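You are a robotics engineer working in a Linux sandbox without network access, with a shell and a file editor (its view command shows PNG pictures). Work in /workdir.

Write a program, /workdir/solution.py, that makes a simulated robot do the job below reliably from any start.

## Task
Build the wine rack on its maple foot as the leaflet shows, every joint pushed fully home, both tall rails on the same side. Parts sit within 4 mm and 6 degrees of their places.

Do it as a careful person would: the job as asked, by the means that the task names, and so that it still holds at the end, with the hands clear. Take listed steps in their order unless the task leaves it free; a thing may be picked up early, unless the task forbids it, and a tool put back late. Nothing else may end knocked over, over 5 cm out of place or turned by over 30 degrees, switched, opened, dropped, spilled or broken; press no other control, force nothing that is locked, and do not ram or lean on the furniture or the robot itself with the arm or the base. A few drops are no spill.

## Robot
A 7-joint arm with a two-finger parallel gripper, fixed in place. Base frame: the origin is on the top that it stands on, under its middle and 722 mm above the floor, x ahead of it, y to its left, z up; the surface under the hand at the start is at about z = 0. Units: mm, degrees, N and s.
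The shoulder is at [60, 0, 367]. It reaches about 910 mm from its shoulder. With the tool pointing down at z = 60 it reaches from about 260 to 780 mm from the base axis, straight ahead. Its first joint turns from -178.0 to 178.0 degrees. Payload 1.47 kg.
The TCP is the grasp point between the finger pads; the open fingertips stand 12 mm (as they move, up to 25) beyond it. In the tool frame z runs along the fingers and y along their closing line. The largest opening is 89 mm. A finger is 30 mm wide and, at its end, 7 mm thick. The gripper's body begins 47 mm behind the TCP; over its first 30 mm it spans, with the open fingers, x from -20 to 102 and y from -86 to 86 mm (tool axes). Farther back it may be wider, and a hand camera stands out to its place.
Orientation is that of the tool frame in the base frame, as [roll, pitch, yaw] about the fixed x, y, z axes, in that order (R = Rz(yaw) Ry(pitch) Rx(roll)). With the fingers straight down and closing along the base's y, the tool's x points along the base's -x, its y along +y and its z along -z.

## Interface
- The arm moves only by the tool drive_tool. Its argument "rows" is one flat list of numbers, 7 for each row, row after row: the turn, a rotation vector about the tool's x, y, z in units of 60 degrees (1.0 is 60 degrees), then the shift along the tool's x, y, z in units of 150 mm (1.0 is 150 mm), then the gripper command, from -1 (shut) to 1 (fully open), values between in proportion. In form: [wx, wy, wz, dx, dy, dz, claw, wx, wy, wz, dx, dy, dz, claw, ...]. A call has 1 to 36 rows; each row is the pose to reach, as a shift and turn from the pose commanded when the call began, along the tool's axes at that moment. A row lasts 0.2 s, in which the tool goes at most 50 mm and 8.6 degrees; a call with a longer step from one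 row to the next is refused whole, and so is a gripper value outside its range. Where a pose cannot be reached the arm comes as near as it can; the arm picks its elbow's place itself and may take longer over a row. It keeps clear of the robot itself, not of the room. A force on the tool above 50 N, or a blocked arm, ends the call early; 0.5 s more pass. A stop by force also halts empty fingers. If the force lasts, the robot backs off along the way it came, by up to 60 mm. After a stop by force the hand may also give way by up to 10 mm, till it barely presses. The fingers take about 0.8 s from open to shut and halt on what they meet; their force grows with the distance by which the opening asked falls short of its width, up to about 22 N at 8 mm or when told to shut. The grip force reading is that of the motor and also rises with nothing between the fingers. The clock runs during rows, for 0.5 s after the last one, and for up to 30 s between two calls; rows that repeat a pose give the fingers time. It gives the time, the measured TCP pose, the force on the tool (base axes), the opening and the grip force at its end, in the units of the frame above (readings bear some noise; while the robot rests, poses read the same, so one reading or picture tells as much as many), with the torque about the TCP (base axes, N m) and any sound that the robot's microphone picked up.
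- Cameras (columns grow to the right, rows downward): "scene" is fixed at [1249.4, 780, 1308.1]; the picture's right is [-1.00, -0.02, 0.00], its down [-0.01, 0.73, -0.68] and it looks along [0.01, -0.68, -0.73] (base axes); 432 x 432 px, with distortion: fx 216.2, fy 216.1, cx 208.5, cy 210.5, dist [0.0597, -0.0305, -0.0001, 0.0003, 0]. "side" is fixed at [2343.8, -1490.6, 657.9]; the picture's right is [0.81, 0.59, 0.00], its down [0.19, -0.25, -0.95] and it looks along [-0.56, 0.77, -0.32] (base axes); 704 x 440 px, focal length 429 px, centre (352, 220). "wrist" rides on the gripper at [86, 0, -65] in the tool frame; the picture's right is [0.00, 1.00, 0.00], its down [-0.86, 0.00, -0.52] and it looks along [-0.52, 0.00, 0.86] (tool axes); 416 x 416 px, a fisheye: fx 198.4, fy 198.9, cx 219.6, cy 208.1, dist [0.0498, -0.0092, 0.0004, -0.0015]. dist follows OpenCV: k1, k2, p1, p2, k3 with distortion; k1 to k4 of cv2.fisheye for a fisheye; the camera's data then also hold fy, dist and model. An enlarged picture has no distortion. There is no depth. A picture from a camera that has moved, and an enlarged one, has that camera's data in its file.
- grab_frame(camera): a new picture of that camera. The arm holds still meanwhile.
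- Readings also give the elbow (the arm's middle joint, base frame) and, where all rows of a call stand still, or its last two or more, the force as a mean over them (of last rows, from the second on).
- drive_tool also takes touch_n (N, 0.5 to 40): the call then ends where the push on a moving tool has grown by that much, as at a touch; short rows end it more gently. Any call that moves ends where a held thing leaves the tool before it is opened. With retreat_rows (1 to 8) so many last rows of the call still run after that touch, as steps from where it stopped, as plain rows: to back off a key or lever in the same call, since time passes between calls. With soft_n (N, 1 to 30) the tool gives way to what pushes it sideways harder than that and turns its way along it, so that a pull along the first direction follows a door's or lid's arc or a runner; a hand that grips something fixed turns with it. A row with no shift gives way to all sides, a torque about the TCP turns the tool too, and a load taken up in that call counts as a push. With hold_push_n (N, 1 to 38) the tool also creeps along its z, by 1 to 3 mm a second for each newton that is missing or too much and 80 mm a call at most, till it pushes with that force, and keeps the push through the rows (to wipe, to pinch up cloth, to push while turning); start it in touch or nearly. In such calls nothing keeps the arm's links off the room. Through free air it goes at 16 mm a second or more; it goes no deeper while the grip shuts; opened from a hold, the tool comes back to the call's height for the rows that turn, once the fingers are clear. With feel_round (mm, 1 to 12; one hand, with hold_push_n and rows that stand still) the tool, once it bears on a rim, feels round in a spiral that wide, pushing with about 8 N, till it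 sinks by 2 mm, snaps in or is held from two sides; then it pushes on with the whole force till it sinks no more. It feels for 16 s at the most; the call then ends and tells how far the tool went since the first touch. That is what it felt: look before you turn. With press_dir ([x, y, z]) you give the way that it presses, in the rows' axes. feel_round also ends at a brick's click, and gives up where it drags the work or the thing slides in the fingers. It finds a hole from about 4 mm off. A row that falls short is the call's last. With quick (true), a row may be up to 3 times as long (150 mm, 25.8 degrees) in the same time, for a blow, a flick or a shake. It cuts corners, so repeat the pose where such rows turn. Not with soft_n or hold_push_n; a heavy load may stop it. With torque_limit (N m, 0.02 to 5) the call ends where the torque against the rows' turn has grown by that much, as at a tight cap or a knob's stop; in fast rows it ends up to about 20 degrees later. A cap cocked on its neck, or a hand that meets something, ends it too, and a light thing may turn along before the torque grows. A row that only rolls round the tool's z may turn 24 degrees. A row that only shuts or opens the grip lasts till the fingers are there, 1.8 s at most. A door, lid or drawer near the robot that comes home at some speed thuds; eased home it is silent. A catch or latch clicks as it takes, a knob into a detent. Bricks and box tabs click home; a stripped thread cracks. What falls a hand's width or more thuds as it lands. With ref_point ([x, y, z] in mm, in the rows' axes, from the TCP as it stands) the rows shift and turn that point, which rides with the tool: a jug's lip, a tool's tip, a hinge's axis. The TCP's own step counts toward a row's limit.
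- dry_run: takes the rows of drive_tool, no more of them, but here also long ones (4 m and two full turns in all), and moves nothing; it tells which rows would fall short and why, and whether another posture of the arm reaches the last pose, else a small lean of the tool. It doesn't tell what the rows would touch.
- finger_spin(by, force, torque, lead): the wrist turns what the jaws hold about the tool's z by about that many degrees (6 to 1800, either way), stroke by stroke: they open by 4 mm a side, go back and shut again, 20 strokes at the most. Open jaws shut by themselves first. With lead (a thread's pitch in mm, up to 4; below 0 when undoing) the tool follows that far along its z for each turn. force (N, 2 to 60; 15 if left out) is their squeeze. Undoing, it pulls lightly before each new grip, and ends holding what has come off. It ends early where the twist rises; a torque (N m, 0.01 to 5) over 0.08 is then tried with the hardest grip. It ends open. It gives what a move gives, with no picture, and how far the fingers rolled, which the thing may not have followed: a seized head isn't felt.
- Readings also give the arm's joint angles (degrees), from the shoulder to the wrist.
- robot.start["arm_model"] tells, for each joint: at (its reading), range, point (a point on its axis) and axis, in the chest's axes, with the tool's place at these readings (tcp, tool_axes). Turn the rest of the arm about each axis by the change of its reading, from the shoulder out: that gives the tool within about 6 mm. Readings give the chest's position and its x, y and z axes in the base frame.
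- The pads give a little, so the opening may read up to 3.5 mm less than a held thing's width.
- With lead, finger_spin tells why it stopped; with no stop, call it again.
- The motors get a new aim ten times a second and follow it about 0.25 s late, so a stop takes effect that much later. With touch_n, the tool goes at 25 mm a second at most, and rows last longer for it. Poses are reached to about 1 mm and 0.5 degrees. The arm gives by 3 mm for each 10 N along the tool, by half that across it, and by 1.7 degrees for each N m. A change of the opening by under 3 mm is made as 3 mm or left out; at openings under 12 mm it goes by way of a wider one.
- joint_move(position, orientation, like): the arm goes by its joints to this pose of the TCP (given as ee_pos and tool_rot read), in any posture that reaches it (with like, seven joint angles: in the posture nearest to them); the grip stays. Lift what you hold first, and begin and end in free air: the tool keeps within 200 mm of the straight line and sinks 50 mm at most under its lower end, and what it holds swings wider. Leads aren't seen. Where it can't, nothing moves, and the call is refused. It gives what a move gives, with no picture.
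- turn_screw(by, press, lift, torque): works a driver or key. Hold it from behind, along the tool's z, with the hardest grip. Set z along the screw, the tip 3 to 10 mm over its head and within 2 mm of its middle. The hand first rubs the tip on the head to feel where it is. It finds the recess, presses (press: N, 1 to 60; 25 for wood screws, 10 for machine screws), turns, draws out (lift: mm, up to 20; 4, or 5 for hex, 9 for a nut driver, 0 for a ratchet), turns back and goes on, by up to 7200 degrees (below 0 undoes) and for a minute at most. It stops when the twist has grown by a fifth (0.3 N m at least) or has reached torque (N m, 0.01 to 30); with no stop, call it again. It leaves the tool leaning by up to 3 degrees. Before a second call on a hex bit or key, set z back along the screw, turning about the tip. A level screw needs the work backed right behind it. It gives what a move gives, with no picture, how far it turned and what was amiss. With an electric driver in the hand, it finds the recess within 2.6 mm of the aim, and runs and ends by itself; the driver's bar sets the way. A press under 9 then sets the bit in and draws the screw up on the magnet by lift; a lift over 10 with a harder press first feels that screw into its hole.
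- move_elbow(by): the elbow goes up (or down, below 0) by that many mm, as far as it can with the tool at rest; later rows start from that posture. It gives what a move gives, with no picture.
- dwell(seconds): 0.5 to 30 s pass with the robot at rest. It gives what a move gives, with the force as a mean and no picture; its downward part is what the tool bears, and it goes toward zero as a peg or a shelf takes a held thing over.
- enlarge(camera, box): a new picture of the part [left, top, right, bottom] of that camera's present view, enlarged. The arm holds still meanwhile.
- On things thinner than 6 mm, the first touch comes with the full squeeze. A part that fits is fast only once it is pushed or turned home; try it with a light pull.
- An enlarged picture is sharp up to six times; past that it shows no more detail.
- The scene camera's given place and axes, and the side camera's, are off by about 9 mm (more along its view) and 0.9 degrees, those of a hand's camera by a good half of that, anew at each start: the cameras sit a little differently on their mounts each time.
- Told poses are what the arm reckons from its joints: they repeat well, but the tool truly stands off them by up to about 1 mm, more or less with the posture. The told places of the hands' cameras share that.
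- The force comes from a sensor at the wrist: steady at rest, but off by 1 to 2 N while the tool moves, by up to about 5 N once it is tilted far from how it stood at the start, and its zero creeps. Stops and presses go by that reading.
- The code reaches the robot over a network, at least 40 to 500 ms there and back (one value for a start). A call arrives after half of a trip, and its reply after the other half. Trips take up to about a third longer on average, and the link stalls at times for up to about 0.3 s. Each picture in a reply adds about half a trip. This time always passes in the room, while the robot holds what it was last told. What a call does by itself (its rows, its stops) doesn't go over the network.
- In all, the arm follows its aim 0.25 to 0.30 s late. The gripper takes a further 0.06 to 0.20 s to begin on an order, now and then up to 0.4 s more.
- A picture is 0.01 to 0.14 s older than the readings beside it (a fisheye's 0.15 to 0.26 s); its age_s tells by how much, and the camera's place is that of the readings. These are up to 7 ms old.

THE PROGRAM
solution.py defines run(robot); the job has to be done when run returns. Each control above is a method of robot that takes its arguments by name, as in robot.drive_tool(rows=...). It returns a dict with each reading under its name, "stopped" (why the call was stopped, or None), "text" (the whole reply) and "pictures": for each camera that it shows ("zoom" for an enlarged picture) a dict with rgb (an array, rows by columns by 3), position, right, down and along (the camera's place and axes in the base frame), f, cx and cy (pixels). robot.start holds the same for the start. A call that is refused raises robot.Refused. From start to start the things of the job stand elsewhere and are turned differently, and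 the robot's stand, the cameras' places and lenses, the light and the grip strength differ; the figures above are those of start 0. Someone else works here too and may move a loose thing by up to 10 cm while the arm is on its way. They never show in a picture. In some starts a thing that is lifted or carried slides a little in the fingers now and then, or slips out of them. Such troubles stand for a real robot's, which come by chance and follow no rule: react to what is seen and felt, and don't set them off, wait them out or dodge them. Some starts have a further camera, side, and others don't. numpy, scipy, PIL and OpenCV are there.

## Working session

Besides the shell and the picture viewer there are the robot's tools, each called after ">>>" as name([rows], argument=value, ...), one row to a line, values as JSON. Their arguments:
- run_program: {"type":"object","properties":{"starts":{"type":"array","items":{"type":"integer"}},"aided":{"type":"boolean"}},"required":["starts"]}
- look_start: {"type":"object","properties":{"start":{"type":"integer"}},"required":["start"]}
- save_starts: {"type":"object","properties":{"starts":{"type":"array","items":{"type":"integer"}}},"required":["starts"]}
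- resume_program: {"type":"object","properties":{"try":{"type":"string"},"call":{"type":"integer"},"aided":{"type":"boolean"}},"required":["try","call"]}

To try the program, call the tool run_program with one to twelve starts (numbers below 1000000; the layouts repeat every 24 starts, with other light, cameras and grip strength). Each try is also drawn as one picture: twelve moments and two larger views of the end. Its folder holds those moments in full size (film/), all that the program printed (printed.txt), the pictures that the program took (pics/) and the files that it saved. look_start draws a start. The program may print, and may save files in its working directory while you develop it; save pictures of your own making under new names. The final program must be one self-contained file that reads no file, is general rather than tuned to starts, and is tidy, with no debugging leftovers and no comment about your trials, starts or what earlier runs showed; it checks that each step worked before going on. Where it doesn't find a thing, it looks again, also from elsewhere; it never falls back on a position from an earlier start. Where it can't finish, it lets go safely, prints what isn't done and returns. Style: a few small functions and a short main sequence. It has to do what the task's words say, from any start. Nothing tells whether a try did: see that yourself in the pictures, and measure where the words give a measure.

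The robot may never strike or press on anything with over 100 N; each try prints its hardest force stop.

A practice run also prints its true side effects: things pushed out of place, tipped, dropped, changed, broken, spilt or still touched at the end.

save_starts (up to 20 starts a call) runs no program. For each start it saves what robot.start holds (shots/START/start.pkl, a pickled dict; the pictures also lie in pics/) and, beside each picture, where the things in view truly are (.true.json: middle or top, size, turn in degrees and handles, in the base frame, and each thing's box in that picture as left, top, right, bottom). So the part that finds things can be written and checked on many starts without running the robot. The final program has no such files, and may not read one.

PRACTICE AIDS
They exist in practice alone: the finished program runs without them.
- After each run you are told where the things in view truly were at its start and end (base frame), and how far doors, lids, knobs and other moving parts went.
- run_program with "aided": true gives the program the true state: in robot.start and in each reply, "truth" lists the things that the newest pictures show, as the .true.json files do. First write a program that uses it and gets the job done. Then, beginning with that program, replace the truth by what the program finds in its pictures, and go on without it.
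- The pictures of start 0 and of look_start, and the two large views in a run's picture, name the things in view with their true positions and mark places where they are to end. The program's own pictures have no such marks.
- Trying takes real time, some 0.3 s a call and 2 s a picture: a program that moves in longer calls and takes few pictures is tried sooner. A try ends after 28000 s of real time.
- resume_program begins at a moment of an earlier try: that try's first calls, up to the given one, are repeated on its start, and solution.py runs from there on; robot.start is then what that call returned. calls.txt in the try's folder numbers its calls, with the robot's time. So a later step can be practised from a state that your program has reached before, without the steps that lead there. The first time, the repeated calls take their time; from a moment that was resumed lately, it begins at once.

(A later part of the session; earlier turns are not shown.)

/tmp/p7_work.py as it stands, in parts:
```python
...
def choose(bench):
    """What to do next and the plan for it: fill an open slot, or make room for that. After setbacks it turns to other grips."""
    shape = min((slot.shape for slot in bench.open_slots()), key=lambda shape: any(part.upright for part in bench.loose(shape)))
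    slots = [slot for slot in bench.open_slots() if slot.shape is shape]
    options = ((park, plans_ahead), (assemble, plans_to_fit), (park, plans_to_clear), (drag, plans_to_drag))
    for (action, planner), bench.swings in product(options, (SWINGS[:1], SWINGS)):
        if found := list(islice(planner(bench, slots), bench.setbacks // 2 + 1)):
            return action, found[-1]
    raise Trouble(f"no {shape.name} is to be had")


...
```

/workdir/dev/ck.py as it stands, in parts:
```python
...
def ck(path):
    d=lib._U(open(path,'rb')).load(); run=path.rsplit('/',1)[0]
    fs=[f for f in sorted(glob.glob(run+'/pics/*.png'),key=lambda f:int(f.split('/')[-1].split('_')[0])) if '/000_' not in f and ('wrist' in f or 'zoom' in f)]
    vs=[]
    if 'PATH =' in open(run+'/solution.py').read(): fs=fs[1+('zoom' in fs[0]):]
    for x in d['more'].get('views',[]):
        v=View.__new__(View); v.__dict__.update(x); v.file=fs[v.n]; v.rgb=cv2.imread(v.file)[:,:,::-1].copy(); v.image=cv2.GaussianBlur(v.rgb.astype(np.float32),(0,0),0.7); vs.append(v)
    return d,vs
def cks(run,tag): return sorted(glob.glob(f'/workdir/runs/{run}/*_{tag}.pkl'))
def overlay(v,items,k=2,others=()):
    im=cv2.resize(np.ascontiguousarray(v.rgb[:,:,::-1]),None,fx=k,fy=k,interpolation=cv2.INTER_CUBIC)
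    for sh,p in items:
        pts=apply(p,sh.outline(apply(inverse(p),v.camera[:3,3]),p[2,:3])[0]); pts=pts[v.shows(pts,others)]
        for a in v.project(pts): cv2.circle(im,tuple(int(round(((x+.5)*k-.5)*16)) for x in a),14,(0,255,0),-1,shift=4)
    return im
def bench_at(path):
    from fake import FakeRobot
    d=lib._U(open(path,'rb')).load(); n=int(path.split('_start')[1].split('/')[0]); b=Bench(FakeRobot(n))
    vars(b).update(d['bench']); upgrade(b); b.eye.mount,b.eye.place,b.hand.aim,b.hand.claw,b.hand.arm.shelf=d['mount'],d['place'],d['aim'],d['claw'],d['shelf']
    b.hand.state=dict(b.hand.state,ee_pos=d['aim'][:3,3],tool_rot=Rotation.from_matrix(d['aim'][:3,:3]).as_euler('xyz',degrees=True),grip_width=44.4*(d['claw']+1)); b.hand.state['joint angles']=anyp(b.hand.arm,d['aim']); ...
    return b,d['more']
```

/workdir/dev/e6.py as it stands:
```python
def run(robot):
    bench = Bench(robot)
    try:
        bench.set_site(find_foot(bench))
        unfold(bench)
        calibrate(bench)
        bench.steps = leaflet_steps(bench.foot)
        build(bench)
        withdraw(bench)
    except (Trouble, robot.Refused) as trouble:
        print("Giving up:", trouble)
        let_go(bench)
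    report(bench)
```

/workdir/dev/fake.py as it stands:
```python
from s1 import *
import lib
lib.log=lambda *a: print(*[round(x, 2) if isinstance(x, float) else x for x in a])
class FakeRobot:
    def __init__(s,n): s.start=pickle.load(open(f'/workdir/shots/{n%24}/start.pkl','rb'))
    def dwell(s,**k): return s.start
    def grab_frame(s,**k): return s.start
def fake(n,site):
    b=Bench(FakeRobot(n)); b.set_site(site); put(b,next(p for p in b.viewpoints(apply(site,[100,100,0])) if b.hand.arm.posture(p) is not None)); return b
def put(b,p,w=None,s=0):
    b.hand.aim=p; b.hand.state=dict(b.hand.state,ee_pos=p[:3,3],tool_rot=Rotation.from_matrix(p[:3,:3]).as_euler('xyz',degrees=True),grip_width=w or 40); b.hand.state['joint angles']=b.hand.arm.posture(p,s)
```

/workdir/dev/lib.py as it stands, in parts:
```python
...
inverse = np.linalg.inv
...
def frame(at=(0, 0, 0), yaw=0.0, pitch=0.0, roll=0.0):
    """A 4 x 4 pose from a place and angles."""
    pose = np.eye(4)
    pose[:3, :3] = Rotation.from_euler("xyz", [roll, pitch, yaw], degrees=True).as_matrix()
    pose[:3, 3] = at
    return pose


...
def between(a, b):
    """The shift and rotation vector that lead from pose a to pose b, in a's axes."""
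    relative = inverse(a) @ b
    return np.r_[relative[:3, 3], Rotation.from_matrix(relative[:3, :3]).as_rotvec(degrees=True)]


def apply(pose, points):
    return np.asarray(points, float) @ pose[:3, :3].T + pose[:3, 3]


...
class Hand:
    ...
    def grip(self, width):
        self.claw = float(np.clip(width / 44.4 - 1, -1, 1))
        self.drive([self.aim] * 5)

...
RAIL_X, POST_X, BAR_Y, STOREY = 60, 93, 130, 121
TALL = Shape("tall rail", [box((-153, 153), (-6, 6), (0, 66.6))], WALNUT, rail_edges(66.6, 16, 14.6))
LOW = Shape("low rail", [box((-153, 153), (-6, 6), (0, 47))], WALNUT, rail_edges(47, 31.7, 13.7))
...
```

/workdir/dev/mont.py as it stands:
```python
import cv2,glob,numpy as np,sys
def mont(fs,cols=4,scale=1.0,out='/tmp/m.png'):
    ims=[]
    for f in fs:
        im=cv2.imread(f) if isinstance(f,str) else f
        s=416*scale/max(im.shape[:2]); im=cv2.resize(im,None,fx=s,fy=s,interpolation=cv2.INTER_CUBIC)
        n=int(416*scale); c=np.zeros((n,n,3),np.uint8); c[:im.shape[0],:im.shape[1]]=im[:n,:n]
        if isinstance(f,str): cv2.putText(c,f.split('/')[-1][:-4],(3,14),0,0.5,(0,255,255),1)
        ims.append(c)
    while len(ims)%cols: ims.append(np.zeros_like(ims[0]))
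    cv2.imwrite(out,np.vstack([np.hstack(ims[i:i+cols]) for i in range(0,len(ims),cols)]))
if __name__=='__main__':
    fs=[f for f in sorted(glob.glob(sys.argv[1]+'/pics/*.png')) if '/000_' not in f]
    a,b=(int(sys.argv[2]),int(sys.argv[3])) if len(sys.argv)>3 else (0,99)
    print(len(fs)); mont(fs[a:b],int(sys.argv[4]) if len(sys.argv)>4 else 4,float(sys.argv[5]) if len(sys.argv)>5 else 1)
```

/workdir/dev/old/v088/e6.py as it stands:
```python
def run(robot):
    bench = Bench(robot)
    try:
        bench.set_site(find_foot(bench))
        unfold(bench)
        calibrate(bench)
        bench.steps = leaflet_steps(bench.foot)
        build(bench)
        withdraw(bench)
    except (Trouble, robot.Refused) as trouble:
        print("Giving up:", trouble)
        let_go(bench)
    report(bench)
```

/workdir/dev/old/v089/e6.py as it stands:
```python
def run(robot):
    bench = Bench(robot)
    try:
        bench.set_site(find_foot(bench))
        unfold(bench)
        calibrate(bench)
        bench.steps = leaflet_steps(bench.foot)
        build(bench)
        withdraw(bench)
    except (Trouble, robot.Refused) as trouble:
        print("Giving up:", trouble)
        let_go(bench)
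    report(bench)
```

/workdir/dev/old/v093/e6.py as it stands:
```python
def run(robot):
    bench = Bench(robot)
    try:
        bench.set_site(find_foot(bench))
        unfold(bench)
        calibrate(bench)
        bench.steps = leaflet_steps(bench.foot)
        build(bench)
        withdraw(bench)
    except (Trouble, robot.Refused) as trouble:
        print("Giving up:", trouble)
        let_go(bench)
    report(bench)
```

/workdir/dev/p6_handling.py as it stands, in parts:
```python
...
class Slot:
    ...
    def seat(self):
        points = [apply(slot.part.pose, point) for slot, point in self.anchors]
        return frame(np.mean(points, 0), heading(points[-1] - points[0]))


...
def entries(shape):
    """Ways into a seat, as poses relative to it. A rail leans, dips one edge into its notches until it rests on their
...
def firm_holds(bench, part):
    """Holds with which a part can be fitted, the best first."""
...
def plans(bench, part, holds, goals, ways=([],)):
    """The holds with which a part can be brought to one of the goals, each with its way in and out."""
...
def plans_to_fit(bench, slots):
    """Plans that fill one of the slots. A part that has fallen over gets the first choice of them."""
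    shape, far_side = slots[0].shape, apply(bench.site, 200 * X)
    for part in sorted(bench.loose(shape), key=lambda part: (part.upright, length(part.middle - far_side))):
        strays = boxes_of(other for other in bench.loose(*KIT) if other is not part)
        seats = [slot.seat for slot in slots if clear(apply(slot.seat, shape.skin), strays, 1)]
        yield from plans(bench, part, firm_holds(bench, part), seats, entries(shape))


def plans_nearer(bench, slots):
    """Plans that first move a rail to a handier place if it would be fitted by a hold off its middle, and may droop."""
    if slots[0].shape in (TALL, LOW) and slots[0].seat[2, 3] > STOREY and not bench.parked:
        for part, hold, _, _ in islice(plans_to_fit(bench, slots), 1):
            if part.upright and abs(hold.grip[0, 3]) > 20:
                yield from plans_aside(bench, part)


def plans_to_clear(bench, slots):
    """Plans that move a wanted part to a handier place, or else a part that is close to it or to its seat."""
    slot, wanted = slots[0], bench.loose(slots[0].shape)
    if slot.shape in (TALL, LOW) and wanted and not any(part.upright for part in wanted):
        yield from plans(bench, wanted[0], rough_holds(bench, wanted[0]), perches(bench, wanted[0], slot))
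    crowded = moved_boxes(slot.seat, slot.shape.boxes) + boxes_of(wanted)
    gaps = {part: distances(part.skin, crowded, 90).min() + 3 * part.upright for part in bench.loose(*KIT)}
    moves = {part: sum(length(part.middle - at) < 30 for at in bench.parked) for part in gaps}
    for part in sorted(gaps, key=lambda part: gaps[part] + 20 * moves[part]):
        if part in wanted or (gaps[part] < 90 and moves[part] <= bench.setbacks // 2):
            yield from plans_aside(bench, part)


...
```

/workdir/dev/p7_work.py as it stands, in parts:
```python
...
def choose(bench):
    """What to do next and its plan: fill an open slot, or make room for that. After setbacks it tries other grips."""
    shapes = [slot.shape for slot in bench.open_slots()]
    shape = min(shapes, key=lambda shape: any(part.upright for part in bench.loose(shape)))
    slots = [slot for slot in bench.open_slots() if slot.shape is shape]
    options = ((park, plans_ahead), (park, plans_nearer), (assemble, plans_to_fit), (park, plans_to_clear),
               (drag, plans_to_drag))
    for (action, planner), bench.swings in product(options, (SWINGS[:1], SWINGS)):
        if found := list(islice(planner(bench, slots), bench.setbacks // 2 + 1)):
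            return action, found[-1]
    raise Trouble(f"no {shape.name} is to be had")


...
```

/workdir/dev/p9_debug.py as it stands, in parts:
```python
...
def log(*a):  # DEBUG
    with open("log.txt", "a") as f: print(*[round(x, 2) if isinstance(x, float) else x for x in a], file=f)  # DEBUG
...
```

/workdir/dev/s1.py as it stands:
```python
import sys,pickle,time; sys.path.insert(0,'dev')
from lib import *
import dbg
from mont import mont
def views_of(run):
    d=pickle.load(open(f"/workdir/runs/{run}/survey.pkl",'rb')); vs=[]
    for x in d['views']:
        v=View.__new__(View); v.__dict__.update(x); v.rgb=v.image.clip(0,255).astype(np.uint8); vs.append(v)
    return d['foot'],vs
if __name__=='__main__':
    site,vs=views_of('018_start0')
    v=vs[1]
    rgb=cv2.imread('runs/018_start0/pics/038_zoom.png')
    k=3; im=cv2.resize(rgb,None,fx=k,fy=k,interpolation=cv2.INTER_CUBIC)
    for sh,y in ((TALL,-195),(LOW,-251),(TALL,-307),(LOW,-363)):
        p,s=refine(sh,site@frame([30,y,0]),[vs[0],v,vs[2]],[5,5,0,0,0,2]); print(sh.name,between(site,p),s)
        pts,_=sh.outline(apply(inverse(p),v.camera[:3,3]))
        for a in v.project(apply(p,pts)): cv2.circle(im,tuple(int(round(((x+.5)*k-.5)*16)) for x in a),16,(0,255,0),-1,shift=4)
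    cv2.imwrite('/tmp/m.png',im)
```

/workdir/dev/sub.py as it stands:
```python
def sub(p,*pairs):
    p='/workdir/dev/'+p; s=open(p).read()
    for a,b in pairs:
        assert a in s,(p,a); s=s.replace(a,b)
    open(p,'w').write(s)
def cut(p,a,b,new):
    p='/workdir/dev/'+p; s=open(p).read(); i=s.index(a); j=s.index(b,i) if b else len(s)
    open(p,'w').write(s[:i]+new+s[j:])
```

```bash
cd /workdir/dev; export OMP_NUM_THREADS=1 OPENBLAS_NUM_THREADS=1; python - <<'E'
from sub import *
cut('p6_handling.py','def plans_nearer(bench, slots):','def plans_to_clear(bench, slots):','')
sub('p7_work.py',('''    options = ((park, plans_ahead), (park, plans_nearer), (assemble, plans_to_fit), (park, plans_to_clear),
               (drag, plans_to_drag))
''','''    options = ((park, plans_ahead), (assemble, plans_to_fit), (park, plans_to_clear), (drag, plans_to_drag))
'''))
sub('p6_handling.py',('''    """Plans that fill one of the slots. A part that has fallen over gets the first choice of them."""
    shape, far_side = slots[0].shape, apply(bench.site, 200 * X)
''','''    """Plans that fill one of the slots. A part that has fallen over gets the first choice of them.
    From a shallow hold an upper rail could droop into the rack, so that is left until something else has been tried."""
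    shape, far_side = slots[0].shape, apply(bench.site, 200 * X)
    wary = shape in (TALL, LOW) and slots[0].seat[2, 3] > STOREY and not (bench.parked or bench.setbacks)
'''),
('''        yield from plans(bench, part, firm_holds(bench, part), seats, entries(shape))
''','''        holds = (hold for hold in firm_holds(bench, part) if not wary or hold.grip[2, 3] < shape.height + 2)
        yield from plans(bench, part, holds, seats, entries(shape))
'''))
E
grep -n "def plans_to_clear" -B8 p6_handling.py; cd ..; dev/mk.sh dev/e6.py; cd dev; cat > t68.py <<'E'
from ck import *
import fake
lib.log=lambda *a: None
done=set()
for run in sorted(glob.glob('/workdir/runs/0[89][0-9]_start*'))[::-1]:
    n=int(run.split('start')[1])%24
    if n in done or n%2!=int(sys.argv[1]) or int(run.split('/')[-1][:3]) not in (87,88,89,90,93): continue
    ts=[l.split()[-1] for l in open(run+'/log.txt') if l.startswith('===== low') or l.startswith('===== tall')]
    if len(ts)!=4: continue
    done.add(n)
    for t in ts[2:]:
        f=min(glob.glob(run+'/*_fit.pkl'),key=lambda f:abs(float(f.split('/')[-1].split('_')[0])-float(t)))
        b,_=bench_at(f); t0=time.time()
        action,(part,hold,taking,leaving)=choose(b)
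        print(n,action.__name__,part.shape.name,between(frame(roll=180), inverse(part.pose) @ taking.tool).round(),round(hold.grip[2,3]-part.shape.height),taking[1:4],leaving[1:4],apply(inverse(b.site),(leaving.tool@inverse(hold.grip))[:3,3]).round(),round(time.time()-t0),flush=True)
E
(timeout 560 python -W ignore t68.py 0 > /tmp/o0 2>&1 &); timeout 560 python -W ignore t68.py 1 > /tmp/o1 2>&1; sleep 20; sort -n /tmp/o0 /tmp/o1 | sed 's/  */ /g'
```

```text
262-    wary = shape in (TALL, LOW) and slots[0].seat[2, 3] > STOREY and not (bench.parked or bench.setbacks)
263-    for part in sorted(bench.loose(shape), key=lambda part: (part.upright, length(part.middle - far_side))):
264-        strays = boxes_of(other for other in bench.loose(*KIT) if other is not part)
265-        seats = [slot.seat for slot in slots if clear(apply(slot.seat, shape.skin), strays, 1)]
266-        holds = (hold for hold in firm_holds(bench, part) if not wary or hold.grip[2, 3] < shape.height + 2)
267-        yield from plans(bench, part, holds, seats, entries(shape))
268-
269-
270:def plans_to_clear(bench, slots):
0 assemble tall rail [ 1. -2. -58. 23. 9. 177.] -8 (28, 55, 0) (28, 55, 0) [ 61. 1. 121.] 1
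0 park low rail [-45. -5. -55. -16. 32. -5.] 9 (32, 55, 0) (32, 55, 0) [ 30. -279. 0.] 9
1 assemble low rail [-46. -2. -40. -6. 35. -2.] -7 (28, 55, 0) (28, 55, 0) [-61. 4. 121.] 2
1 assemble tall rail [ 1. 0. -58. 0. 15. 0.] -8 (28, 55, 0) (28, 55, 0) [ 59. 3. 121.] 1
2 assemble tall rail [ 1. -2. -58. 23. 9. 177.] -8 (28, 55, 0) (28, 55, 0) [ 60. 2. 121.] 1
2 park low rail [-45. -5. -55. -16. 32. -5.] 9 (32, 55, 0) (32, 55, 0) [ 30. -279. 0.] 9
3 assemble low rail [-46. -2. -40. -6. 35. -2.] -7 (28, 55, 0) (28, 55, 0) [-61. 1. 121.] 1
3 assemble tall rail [ 1. 0. -58. -0. 15. 0.] -8 (28, 55, 0) (28, 55, 0) [ 60. 1. 121.] 1
4 assemble tall rail [ 1. -2. -58. 23. 9. 177.] -8 (28, 55, 0) (28, 55, 0) [ 60. 2. 121.] 1
4 park low rail [-45. -5. -55. -16. 32. -5.] 9 (32, 55, 0) (32, 55, 0) [ 30. -279. 0.] 9
5 assemble low rail [-46. 0. -40. -0. 35. -0.] -7 (28, 55, 0) (28, 55, 0) [-62. 0. 121.] 1
5 assemble tall rail [ -4. 0. -59. -0. 35. 0.] -7 (28, 55, 0) (28, 55, 0) [ 58. 1. 121.] 1
7 assemble low rail [-46. -2. -40. -6. 35. -2.] -7 (28, 55, 0) (28, 55, 0) [-62. 2. 121.] 2
7 assemble tall rail [ 1. -0. -58. 0. 15. 0.] -8 (28, 55, 0) (28, 55, 0) [ 58. 1. 121.] 1
9 assemble tall rail [ 1. -2. -58. 23. 9. 177.] -8 (28, 55, 0) (28, 55, 0) [ 59. 0. 121.] 1
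9 park low rail [-45. -5. -55. -16. 32. -5.] 9 (32, 55, 0) (32, 55, 0) [ 30. -279. 0.] 9
10 assemble tall rail [ 1. -2. -58. 23. 9. 177.] -8 (28, 55, 0) (28, 55, 0) [ 60. 1. 121.] 2
11 assemble low rail [-46. -2. -40. -6. 35. -2.] -7 (28, 55, 0) (28, 55, 0) [-61. 2. 121.] 2
11 assemble tall rail [ 1. -0. -58. -0. 15. 0.] -8 (28, 55, 0) (28, 55, 0) [ 59. 1. 121.] 1
12 assemble low rail [ -4. -2. -40. -6. 35. -2.] -7 (28, 55, 0) (28, 55, 0) [-61. 2. 121.] 2
12 assemble tall rail [ 0. -0. -55. 0. 0. 0.] -12 (28, 55, 0) (28, 55, 0) [ 59. 1. 121.] 1
13 assemble tall rail [ 1. -2. -58. 23. 9. 177.] -8 (28, 55, 0) (28, 55, 0) [ 58. 1. 121.] 1
13 park low rail [135. 2. -54. -49. -7. 172.] 7 (28, 55, 0) (28, 35, 0) [ 30. -223. -0.] 7
14 assemble tall rail [ 1. -2. -58. 23. 9. 177.] -8 (28, 55, 0) (28, 55, 0) [ 58. 4. 121.] 1
14 park low rail [-45. -5. -55. -16. 32. -5.] 9 (32, 55, 0) (32, 55, 0) [ 30. -279. 0.] 9
15 assemble low rail [-46. -2. -40. -6. 35. -2.] -7 (28, 55, 0) (28, 55, 0) [-61. 3. 121.] 2
15 assemble tall rail [ 1. 0. -58. 0. 15. 0.] -8 (28, 55, 0) (28, 55, 0) [ 58. 3. 121.] 1
16 assemble tall rail [ 1. -2. -58. 23. 9. 177.] -8 (28, 55, 0) (28, 55, 0) [ 59. 2. 121.] 1
16 park low rail [-45. -5. -55. -16. 32. -5.] 9 (32, 55, 0) (32, 55, 0) [ 30. -279. 0.] 10
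17 assemble tall rail [ 1. -2. -58. 23. 9. 177.] -8 (28, 55, 0) (28, 55, 0) [ 60. 1. 121.] 1
17 park low rail [-45. -5. -55. -16. 32. -5.] 9 (32, 55, 0) (32, 55, 0) [ 30. -279. 0.] 9
18 assemble tall rail [ 1. -2. -58. 23. 9. 177.] -8 (28, 55, 0) (28, 55, 0) [ 60. 3. 121.] 1
18 park low rail [-45. -5. -55. -16. 32. -5.] 9 (32, 55, 0) (32, 55, 0) [ 30. -279. 0.] 9
19 assemble low rail [ -4. -2. -40. -6. 35. -2.] -7 (28, 55, 0) (28, 55, 0) [-61. 3. 121.] 1
19 assemble tall rail [ 0. 0. -55. -0. -0. 0.] -12 (28, 55, 0) (28, 55, 0) [ 59. 3. 121.] 1
21 assemble tall rail [ 1. -2. -58. 23. 9. 177.] -8 (28, 55, 0) (28, 55, 0) [ 59. 1. 121.] 1
21 park low rail [-45. -5. -55. -16. 32. -5.] 9 (32, 55, 0) (32, 55, 0) [ 30. -279. 0.] 9
22 assemble tall rail [ 1. -2. -58. 23. 9. 177.] -8 (28, 55, 0) (28, 55, 0) [ 59. -0. 121.] 1
22 park low rail [-45. -5. -55. -16. 32. -5.] 9 (32, 55, 0) (32, 55, 0) [ 30. -279. 0.] 9
23 assemble low rail [ -4. -2. -40. -6. 35. -2.] -7 (28, 55, 0) (28, 55, 0) [-61. 2. 121.] 1
23 assemble tall rail [ -0. -0. -55. -0. -0. -0.] -12 (28, 55, 0) (28, 55, 0) [ 59. 2. 121.] 1
```

```bash
cd /workdir/dev; for r in 3078 3068; do grep -v NOTE ../runs/095_start$r/log.txt | grep -v "^gentle\|^swarm\|^  fit\|^leaflet\|seen finial" | sed 's/  */ /g; s/\[ /[/g' | cut -c1-150 | awk '/^----- low/{p=1} /^===== finial/{p=0} p'; echo; done; grep -v NOTE ../runs/095_start3088/log.txt | grep -B7 -A3 "has turned" | grep -v "^gentle" | sed 's/  */ /g; s/\[ /[/g' | cut -c1-150
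```

```text
----- low rail [30. -363. 24.] True [-134.81 0. -53.73 0. 32. 0. ] 28 55 0 28 55 0 500.7
inspect low rail [-0.74 -0.1 -0.15 -0.05 -0.16 -0.13] 0.96
gripped 12.2 28.1 [0. -0.3 -0.4]
lifted 12.2 [0.1 -0.1 -0.9] 26.05 26.0 523.2
TROUBLE 525.5 [-122. -363. 105.] a low rail is not in the fingers
rack [1.03 0.33 -0. 0. -0. -0.1 ] [0.89 0.89 0.32 0.29 0.31 0.29]
seen low rail [12.88 -366.96 15.68 0.98 125.76 127.88] [788.41 -282. 27.68] 0.9
----- low rail [13. -343. 16.] False [43.07 -23.29 -23.5 29.58 -110.4 -110.4 ] 63 55 0 63 55 0 567.4
inspect low rail [0.89 0.44 0.4 0.27 -0.01 -0.17] 0.67
gripped 46.1 27.9 [-0.2 -0.3 0.3]
lifted 46.1 [0.2 -0.1 -1.1] 25.93 26.0 617.8
set down [-0.7 -0.47 0.16 -0.19 0.1 -0.02] [0.4 -0.2 1.4]
inspect low rail [-0.3 0.14 0.28 0.04 -0.48 -0.17] 0.67
===== low rail [-24. 2. 154.] False [44.19 -12.58 -45.31 -43.95 -28.43 11.78] 49 55 0 49 55 0 634.4
inspect low rail [-0.2 -0.83 -1.07 -0.77 0.1 0.2 ] 0.84
gripped 12.2 28.2 [1.8 3.6 18.9]
lifted 12.2 [0. 0. -1.1] 25.86 26.0 653.0
in hand [-0.7 -0.15 1.31 -0.02 -0.01 0.21] 0.53 [0.4 -0.16 0.41 0.02 -1.67 0.19] 0.58 12.2
TROUBLE 658.7 [-63. -42. 259.] a low rail does not sit in the fingers as it should
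back away [0. 0. 1.]
set down [1.18 0.36 2.8 0.04 -0. -0.1 ] [0.6 0.1 -0.4]
rack [0.88 0.06 0.09 -0.02 -0.04 -0.11] [0.89 0.89 0.56 0.5 0.35 0.32]
seen low rail [31.07 -278.35 -1.34 0.04 0.05 -0.05] [738.63 -206.47 10.66] 0.9
===== low rail [31. -278. 24.] True [-45.73 0. -47.67 0. 35. 0. ] 28 55 0 28 55 0 727.1
inspect low rail [-0.6 0.3 0.05 0.14 -0. 0.04] 0.87
gripped 12.2 28.0 [-0.2 0.5 0. ]
lifted 12.2 [-0.1 0.5 -1.5] 25.69 26.0 773.6
in hand [0.01 0.14 0.38 -0.02 -0.02 -0.09] 0.95 [0.12 0.17 0.11 -0.01 -0.16 -0.1 ] 0.95 12.2
support runner [0.94 -0.02 0.16 -0. -0.01 -0.27] 0.93
support runner [0.49 0.08 -0.5 0.01 0.01 -0.09] 0.97
rests -0.39 [0.7 -0.6 1.2] stopped in row 2: 
entered [0.81 -0.06 0.02 0.13 -0.17 0.2 ] [1.5 0.1 0. ] None
down 1.25 [0.58 0.22 -1.12 0.23 -0.07 0.2 ] [0.8 -0.2 1.1] 12.2 stopped in row 1: 
pushed 1.15 [1.3 -0.5 1. ]
verify [0.28 -0.93 0.49 0.17 -0.49 -0.38] 0.62 [0.62 0.37 0.42 0.35 0.25 0.49 0.36 0.53 0.45 0.33 0.49 0.37 0.34 0.31 0.56 0.39 0.32]

----- low rail [31. -362. 24.] True [-44.81 -5.03 -54.54 -16.07 31.78 -4.61] 32 55 0 32 55 0 574.3
inspect low rail [-0.39 -0.79 0.08 -0.18 -0.15 -0.03] 0.85
gripped 13.9 20.0 [-1.7 8.3 3.5]
lifted 11.9 [-0.2 -0.2 -1.1] 25.98 26.0 598.7
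set down [-0.77 0.34 1.2 0.06 0.1 -0.1 ] [-0.3 0.5 1.3]
inspect low rail [-0.95 0.45 1.28 0.09 -0.09 -0.16] 0.92
===== low rail [29. -279. 23.] True [0.56 0. -38.55 -0. 15. -0. ] 28 55 0 28 55 0 610.4
inspect low rail [0.25 -0.43 0.11 -0.1 0.18 -0.1 ] 0.91
gripped 11.9 19.6 [-0.6 0.8 1.4]
lifted 0.0 [-0.5 -0.3 -0.1] 26.61 26.61 624.0
TROUBLE 626.2 [22. -279. 92.] a low rail is not in the fingers
rack [0.12 -0.79 -0. 0. -0. 0.21] [0.84 0.81 0.27 0.29 0.28 0.27]
seen low rail [30.14 -279.2 -1.38 0.01 0.02 -0.52] [373.67 -668.65 10.62] 0.87
===== low rail [30. -279. 24.] True [0.56 0. -38.55 -0. 15. -0. ] 28 55 0 28 55 0 670.2
inspect low rail [0.37 -0.2 0.16 0.25 0.05 -0.11] 0.93
gripped 11.9 19.8 [-0.1 0. -0.2]
lifted 11.9 [0.1 0.1 -1.1] 26.04 26.0 713.1
in hand [0.27 -0.35 -1.06 0. 0. -0.25] 0.78 [-0.54 -0.22 -4.1 0.02 -0.41 -0.3 ] 0.92 11.9
support runner [0.11 0.12 -0.13 -0. 0.01 0.02] 0.91
support runner [0.3 0.37 -0.44 0. 0.01 0.04] 0.98
rests -1.34 [0.5 0. 0.9] stopped in row 2: 
entered [0.74 0.11 0. -0.05 0.21 0.27] [0.9 -0.4 -1.1] None
down 1.28 [-0.05 -0.09 -1.34 -0.05 0.21 0.27] [0.9 0. 0.4] 11.9 stopped in row 1: 
pushed 0.78 [0.6 -0.2 -1.5]
verify [-0.81 -0.51 0.31 -0.11 0.01 0.05] 0.93 [0.93 0.91 0.32 0.33 0.36 0.57 0.42 0.51 0.65 0.34 0.36 0.35 0.4 0.38 0.5 0.35 0.45]

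gripped 24.0 27.8 [0. -0.1 0.1]
lifted 24.0 [0.3 -0.1 -0.2] 26.39 26.0 967.8
in hand [-0.17 0.22 -0.02 0.01 0. -0. ] 0.86 [-3.5 0.23 -1.07 0. 12.05 -0. ] 0.93 24.0
support runner [-0.02 -0.35 0.02 0. -0. 0.15] 0.92
TROUBLE 982.7 [-91. 133. 219.] a finial has turned in the fingers
--
in hand [-0.16 -0.41 -0.05 0.01 0. 0. ] 0.84 [-3.72 -0.41 -1.31 -0. 12.12 0. ] 0.94 24.0
support runner [-0. -0.05 0.01 0. -0. -0.01] 0.95
TROUBLE 1110.5 [-91. 132. 219.] a finial has turned in the fingers
```

```bash
cd /workdir/dev; export OMP_NUM_THREADS=1 OPENBLAS_NUM_THREADS=1; python - <<'E'
import glob,re
for f in sorted(glob.glob('/workdir/runs/0[6-9][0-9]_start*/log.txt')):
    k=None; L=[l for l in open(f) if not l.startswith('NOTE')]
    for i,l in enumerate(L):
        if l.startswith('====='): k=l.split()[1]; hd=l
        if l.startswith('in hand') and k in('finial','post'):
            v=[float(x) for x in re.findall(r'-?\d+\.?\d*(?:e-?\d+)?',l)]
            if len(v)==15 and v[13]>v[6]+0.055: print(f.split('/')[3],k,v[6],v[13],v[7:13],re.sub(' +',' ',' | '.join(x.strip()[:28] for x in L[i+2:i+4])))
E
ls ../runs/095_start3078/*verify* | tail -7; cat > t69.py <<'E'
from ck import *
import fake
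ims=[]
for tag,t in (('measure',658.7),('verify',None)):
    fs=cks('095_start3078',tag); f=min(fs,key=lambda f:abs(float(f.split('/')[-1].split('_')[0])-(t or 800))); print(f)
    d,vs=ck(f); p=d['more']['part']
    for v in vs[:2]: ims.append(overlay(v,[(p.shape,p.pose)],k=1.5))
mont(ims,4,1.1,'/tmp/a.png')
E
python -W ignore t69.py
```

```text
060_start11 finial 0.78 0.94 [-4.61, 0.06, 2.0, 0.0, 20.46, -0.0] down -0.5 [ 0.1 -0.45 0.5 | pushed -0.7 [ 0.3 -0.2 0.4]
060_start14 post 0.57 0.94 [7.84, 0.42, -7.08, 0.01, -3.3, -0.0] down 0.57 [-0.14 0.02 -0.59 | pushed 0.17 [ 0.5 -0.5 -0.3]
060_start6 post 0.91 0.97 [1.24, -0.17, -0.55, -0.15, -0.69, -0.0] down 0.94 [ 0.5 -0.12 -1.1 | pushed 0.54 [ 0.3 -0.5 0. ]
060_start9 post 0.84 0.96 [1.97, 1.56, -1.75, 0.03, -1.25, -0.0] down 1.09 [ 1.9 0.32 -1.13 | pushed 1.09 [-1.2 1.1 13.7]
060_start9 finial 0.83 0.93 [-4.46, 0.3, 1.36, -0.01, 21.25, 0.0] down 2.07 [ 0.02 1.11 -2.21 | in hand [-0.38 0.16 -0.35 
060_start9 finial 0.83 0.94 [-3.28, 0.35, 0.19, 0.0, 12.09, -0.0] down -2.43 [-1.22 -0.51 2.6 | pushed -2.63 [-1.4 0. 10.4
060_start9 finial 0.71 0.95 [-5.2, 0.05, 2.19, 0.01, 22.14, -0.0] down -1.19 [-0.43 -0.21 1.1 | pushed -1.69 [ 0. -0.2 0. 
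061_start16 finial 0.88 0.95 [-4.63, -0.05, -5.64, -0.0, 12.51, 0.0] down 0.03 [ 0.35 0.11 0.21 | pushed -0.07 [-0.7 -0.1 0.4
065_start16 finial 0.85 0.95 [-5.09, 0.2, -6.0, 0.0, 12.59, -0.0] down 0.83 [ 0.25 0.18 -0.84 | pushed 0.73 [-0.4 0.2 0.7]
065_start18 post 0.84 0.91 [1.93, 0.12, -2.38, -0.04, -0.9, 0.0] down 2.44 [ 1.72 -0.15 -2.44 | in hand [-0.38 0.12 -0.57 
065_start18 post 0.83 0.94 [-4.27, -0.0, -0.83, -0.09, 1.61, 0.0] down 16.96 [ -0.09 -0.96 -1 | in hand [-0.73 -0.22 -0.91 -
065_start18 post 0.77 0.88 [-4.57, 0.08, -0.3, 0.01, 1.99, 0.0] down 1.26 [ 0.3 0.92 -1.24 | pushed 1.16 [ 0.5 -0.8 0.6]
070_start2402 finial 0.68 0.92 [-3.78, -0.08, -0.86, -0.01, 14.91, 0.0] TROUBLE 801.1 [ -92. -128. | gentle [-13. 0. 12. 0. 
070_start2410 post 0.7 0.93 [-4.01, -0.0, 0.08, -0.03, 1.81, 0.0] down 0.89 [ 0.78 0.01 -0.87 | pushed 0.49 [ 0.6 -0.1 0.3]
070_start2423 post 0.81 0.87 [-1.2, -0.02, -0.49, -0.21, 0.53, 0.01] down 0.45 [ 1.64 0.23 -0.45 | pushed 0.25 [-1. 1.7 13.3]
075_start2401 finial 0.78 0.85 [-3.67, 0.33, 1.34, -0.0, 12.16, 0.0] down -0.33 [ 0.84 -0.53 0.1 | pushed -0.33 [0.8 0.7 1.3]
075_start2403 post 0.84 0.92 [-0.45, -0.09, 0.1, -0.11, -0.01, 0.0] down 0.06 [ 1.95 0. -0.06 | pushed 0.06 [ 0.6 -0.2 0. ]
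075_start2404 finial 0.9 0.98 [-1.21, -0.16, 1.71, 0.01, 10.59, -0.0] down -0.5 [ 0.22 -0.68 0.5 | pushed -2.4 [-0.2 0.1 2. ]
075_start2411 post 0.79 0.86 [-0.09, 0.49, -0.73, 0.04, -0.13, 0.0] down 0.93 [ 1.95 0.16 -0.93 | pushed 0.43 [ 0.9 -0.5 -0.5]
075_start2411 finial 0.9 0.96 [-2.22, 0.17, 1.08, 0.0, 10.18, -0.0] down 0.03 [-0.14 0.12 0.01 | pushed -0.17 [ 0. -0.9 -0.7
075_start2413 post 0.83 0.92 [0.34, 0.37, 0.18, -0.03, -0.08, -0.0] down 0.31 [ 1.54 -0.29 -0.31 | pushed -0.29 [ 0.5 0.1 -0.6
080_start3014 post 0.76 0.83 [-1.33, 0.61, -0.3, 0.06, 0.47, -0.0] down 0.65 [ 1.25 -0.02 -0.65 | pushed 0.35 [ 0.5 0.3 -0.3]
080_start3015 finial 0.55 0.74 [11.26, 0.28, 2.01, 0.01, -24.96, 0.0] TROUBLE 683.0 [ -93. -130. | TROUBLE 684.9 [ -93. -130. 
080_start3018 finial 0.66 0.95 [-2.75, -0.06, 0.62, 0.0, 12.2, -0.0] TROUBLE 829.6 [ -92. -127. | TROUBLE 832.6 [ -92. -127. 
085_start3011 finial 0.9 0.96 [-2.05, 0.02, 0.97, 0.0, 10.28, -0.0] down 0.24 [ 0.02 0.23 -0.27 | pushed -0.16 [-0.2 0.6 0.1
085_start3012 post 0.83 0.9 [0.34, 0.06, 0.4, -0.16, 0.03, 0.01] down 0.15 [ 0.56 -0.4 -0.15 | pushed 0.05 [ 0.4 -0.3 0.3]
087_start3006 post 0.9 0.97 [3.08, -0.08, -1.5, -0.06, -1.18, -0.0] down 0.7 [ 0.04 0.02 -0.74 | pushed 0.7 [ 1.5 -0.3 -0.2]
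087_start3022 post 0.81 0.89 [0.79, -0.1, -0.29, 0.02, -0.98, 0.0] down 0.7 [-0.49 -0.02 -0.53 | pushed 0.7 [ 0.6 -1.3 -0.7]
087_start3028 post 0.85 0.91 [0.94, 0.05, 0.21, -0.02, -0.3, 0.0] down 0.11 [ 0.75 0.54 -0.11 | pushed -0.49 [ 1.3 -0.7 0.3
087_start3031 post 0.84 0.9 [0.65, 0.34, 0.21, -0.18, -0.1, -0.0] down 0.1 [ 1.26 0.24 -0.1 | pushed -0.1 [ 1. -0.2 -0.2]
087_start3031 finial 0.79 0.98 [-0.81, 0.19, -1.19, -0.01, 0.49, -0.0] down -0.55 [-0.52 0.46 0.7 | pushed -1.35 [0.1 0. 0.7]
088_start3030 post 0.82 0.88 [-1.61, -0.23, -3.49, 0.02, 0.5, -0.0] down -2.67 [-0.31 -0.16 2.6 | pushed -3.37 [ 0.4 -0.2 -0.2
088_start3034 finial 0.85 0.95 [-5.11, 0.14, -6.35, 0.0, 12.57, -0.0] TROUBLE 664.8 [-90. 133. 219 | gentle [-12. 0. 12. -0. 
088_start3035 post 0.83 0.93 [0.04, -0.47, -0.63, -0.1, -0.13, 0.0] down 0.28 [ 1.27 0.04 -0.28 | pushed 0.08 [ 0.5 -0.5 0. ]
088_start3036 post 0.8 0.9 [-0.33, -0.05, -1.32, -0.11, -0.02, 0.0] down 0.53 [ 1.08 -0.04 -0.53 | pushed 0.33 [ 0.7 -0.8 0.1]
089_start3038 post 0.83 0.91 [0.26, 0.01, -0.35, -0.04, -0.13, -0.0] down 0.78 [ 1.25 -0.37 -0.79 | pushed 0.98 [ 0.3 -1. -0.3]
089_start3038 finial 0.87 0.96 [-3.91, 0.08, -0.44, 0.0, 12.56, -0.0] TROUBLE 811.8 [-91. 133. 219 | set down [ 0.85 0.35 0.17 
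089_start3052 post 0.81 0.9 [-0.64, -0.02, -3.09, -0.15, 0.29, 0.0] down 1.26 [ 1.22 0.11 -1.25 | pushed 1.06 [ 0.3 -0.7 -0.2]
089_start3053 post 0.8 0.86 [-0.39, 0.01, -0.35, -0.07, 0.13, 0.0] down 0.56 [ 0.59 0.07 -0.56 | pushed 0.66 [ 1.2 -0.6 0.9]
090_start3055 post 0.85 0.91 [0.01, 0.21, 0.09, -0.19, -0.3, 0.0] down -0.53 [ 0.61 0.19 0.5 | pushed -0.73 [ 0.3 0.2 -0.3
090_start3059 finial 0.9 0.96 [-2.02, 0.31, 0.43, 0.0, 9.67, -0.0] TROUBLE 696.8 [-93. 133. 217 | gentle [ 32. 4. -35. -0. 
090_start3061 finial 0.88 0.96 [-0.89, -0.13, -0.47, -0.0, 0.75, 0.0] down 12.57 [ -3.09 0.22 -1 | in hand [ 0.05 0. -0.16 -
090_start3066 post 0.83 0.91 [-0.23, 0.2, -0.1, -0.17, 0.02, -0.0] down 0.95 [ 0.79 -0.02 -0.95 | pushed 0.75 [ 1.2 -0.1 0. ]
093_start3070 finial 0.91 0.98 [-1.98, 0.47, 0.9, -0.01, 8.45, 0.0] TROUBLE 702.3 [ 94. 130. 218 | set down [ 0.27 0.38 -1.19 
093_start3073 post 0.76 0.84 [-0.06, -0.1, -0.77, -0.06, -0.15, 0.0] down 0.07 [ 1.01 0.18 -0.07 | pushed 0.17 [ 0. 0.1 -0.1]
095_start3079 post 0.84 0.91 [-0.38, 0.16, 0.14, -0.12, 0.03, 0.0] down 0.9 [ 0.89 -0.03 -0.9 | pushed 0.8 [ 0.3 -0.6 0.6]
095_start3082 finial 0.9 0.96 [-3.59, 0.14, -3.33, 0.0, 12.1, -0.0] down 0.66 [ 0. 0.12 -0.8 | pushed 0.36 [ 0.2 1. -0.6]
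095_start3088 finial 0.86 0.93 [-3.5, 0.23, -1.07, 0.0, 12.05, -0.0] TROUBLE 982.7 [-91. 133. 219 | gentle [-6. 0. 6. 0. -1. 
095_start3088 finial 0.84 0.94 [-3.72, -0.41, -1.31, -0.0, 12.12, 0.0] TROUBLE 1110.5 [-91. 132. 21 | gentle [-4. 0. 4. -0. -0. 
../runs/095_start3078/0447.4_verify.pkl
../runs/095_start3078/0500.7_verify.pkl
../runs/095_start3078/0805.2_verify.pkl
../runs/095_start3078/0929.1_verify.pkl
../runs/095_start3078/0968.0_verify.pkl
../runs/095_start3078/1090.0_verify.pkl
../runs/095_start3078/1147.5_verify.pkl
/workdir/runs/095_start3078/0658.7_measure.pkl
/workdir/runs/095_start3078/0805.2_verify.pkl
```

View /tmp/a.png

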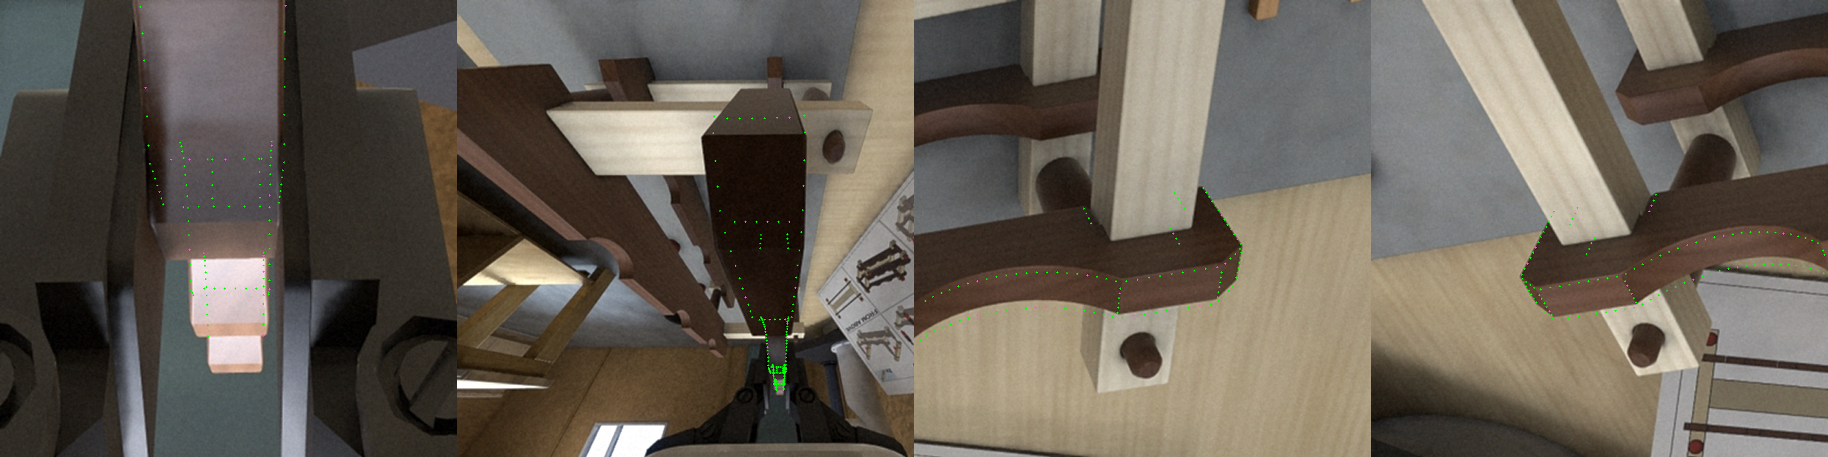

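```bash
cd /workdir; ls dev | head -100; wc -l dev/p[0-9]_*.py dev/e6.py; cat dev/mk.sh; cat dev/final.py
```

```text
a.py
base.py
cam.py
chaos.py
ck.py
dbg.py
e1.py
e10.py
e11.py
e12.py
e13.py
e14.py
e15.py
e16.py
e17.py
e18.py
e19.py
e2.py
e20.py
e3.py
e4.py
e5.py
e6.py
e7.py
e8.py
e9.py
fake.py
final.py
leaflets.json
lg.sh
lib.py
mk.sh
mont.py
mount2.npy
old
p0_geometry.py
p1_robot.py
p2_shapes.py
p3_vision.py
p4_bench.py
p5_survey.py
p6_handling.py
p7_work.py
p9_debug.py
rs.sh
s1.py
s2.py
s3.py
s4.py
s5.py
s6.py
sm.sh
st.py
sub.py
t1.py
t10.py
t11.py
t12.py
t13.py
t14.py
t15.py
t16.py
t17.py
t18.py
t19.py
t2.py
t20.py
t21.py
t22.py
t23.py
t24.py
t25.py
t26.py
t27.py
t28.py
t29.py
t3.py
t30.py
t31.py
t32.py
t33.py
t34.py
t35.py
t36.py
t37.py
t38.py
t39.py
t4.py
t40.py
t41.py
t42.py
t43.py
t44.py
t45.py
t46.py
t47.py
t48.py
t49.py
t5.py
t50.py
  141 dev/p0_geometry.py
  184 dev/p1_robot.py
  144 dev/p2_shapes.py
  212 dev/p3_vision.py
  261 dev/p4_bench.py
  180 dev/p5_survey.py
  318 dev/p6_handling.py
  324 dev/p7_work.py
   30 dev/p9_debug.py
   13 dev/e6.py
 1807 total
#!/bin/bash
# usage: mk.sh extra.py  -> solution.py = library + extra
cd /workdir; cat dev/p[0-9]_*.py > dev/lib.py; cat dev/lib.py "$@" > solution.py
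"""Writes the clean solution.py: the library without its debugging lines."""
import glob,re
s=''.join(open(f).read() for f in sorted(glob.glob('/workdir/dev/p[0-8]_*.py')))+open('/workdir/dev/e6.py').read()
s=''.join(l for l in s.splitlines(True) if '# DEBUG' not in l).replace(', debug=None','')
assert 'log(' not in s and 'save(' not in s and 'debug' not in s.lower()
compile(s,'solution.py','exec'); open('/workdir/solution.py','w').write(s); print(len(s.splitlines()),'lines')
```

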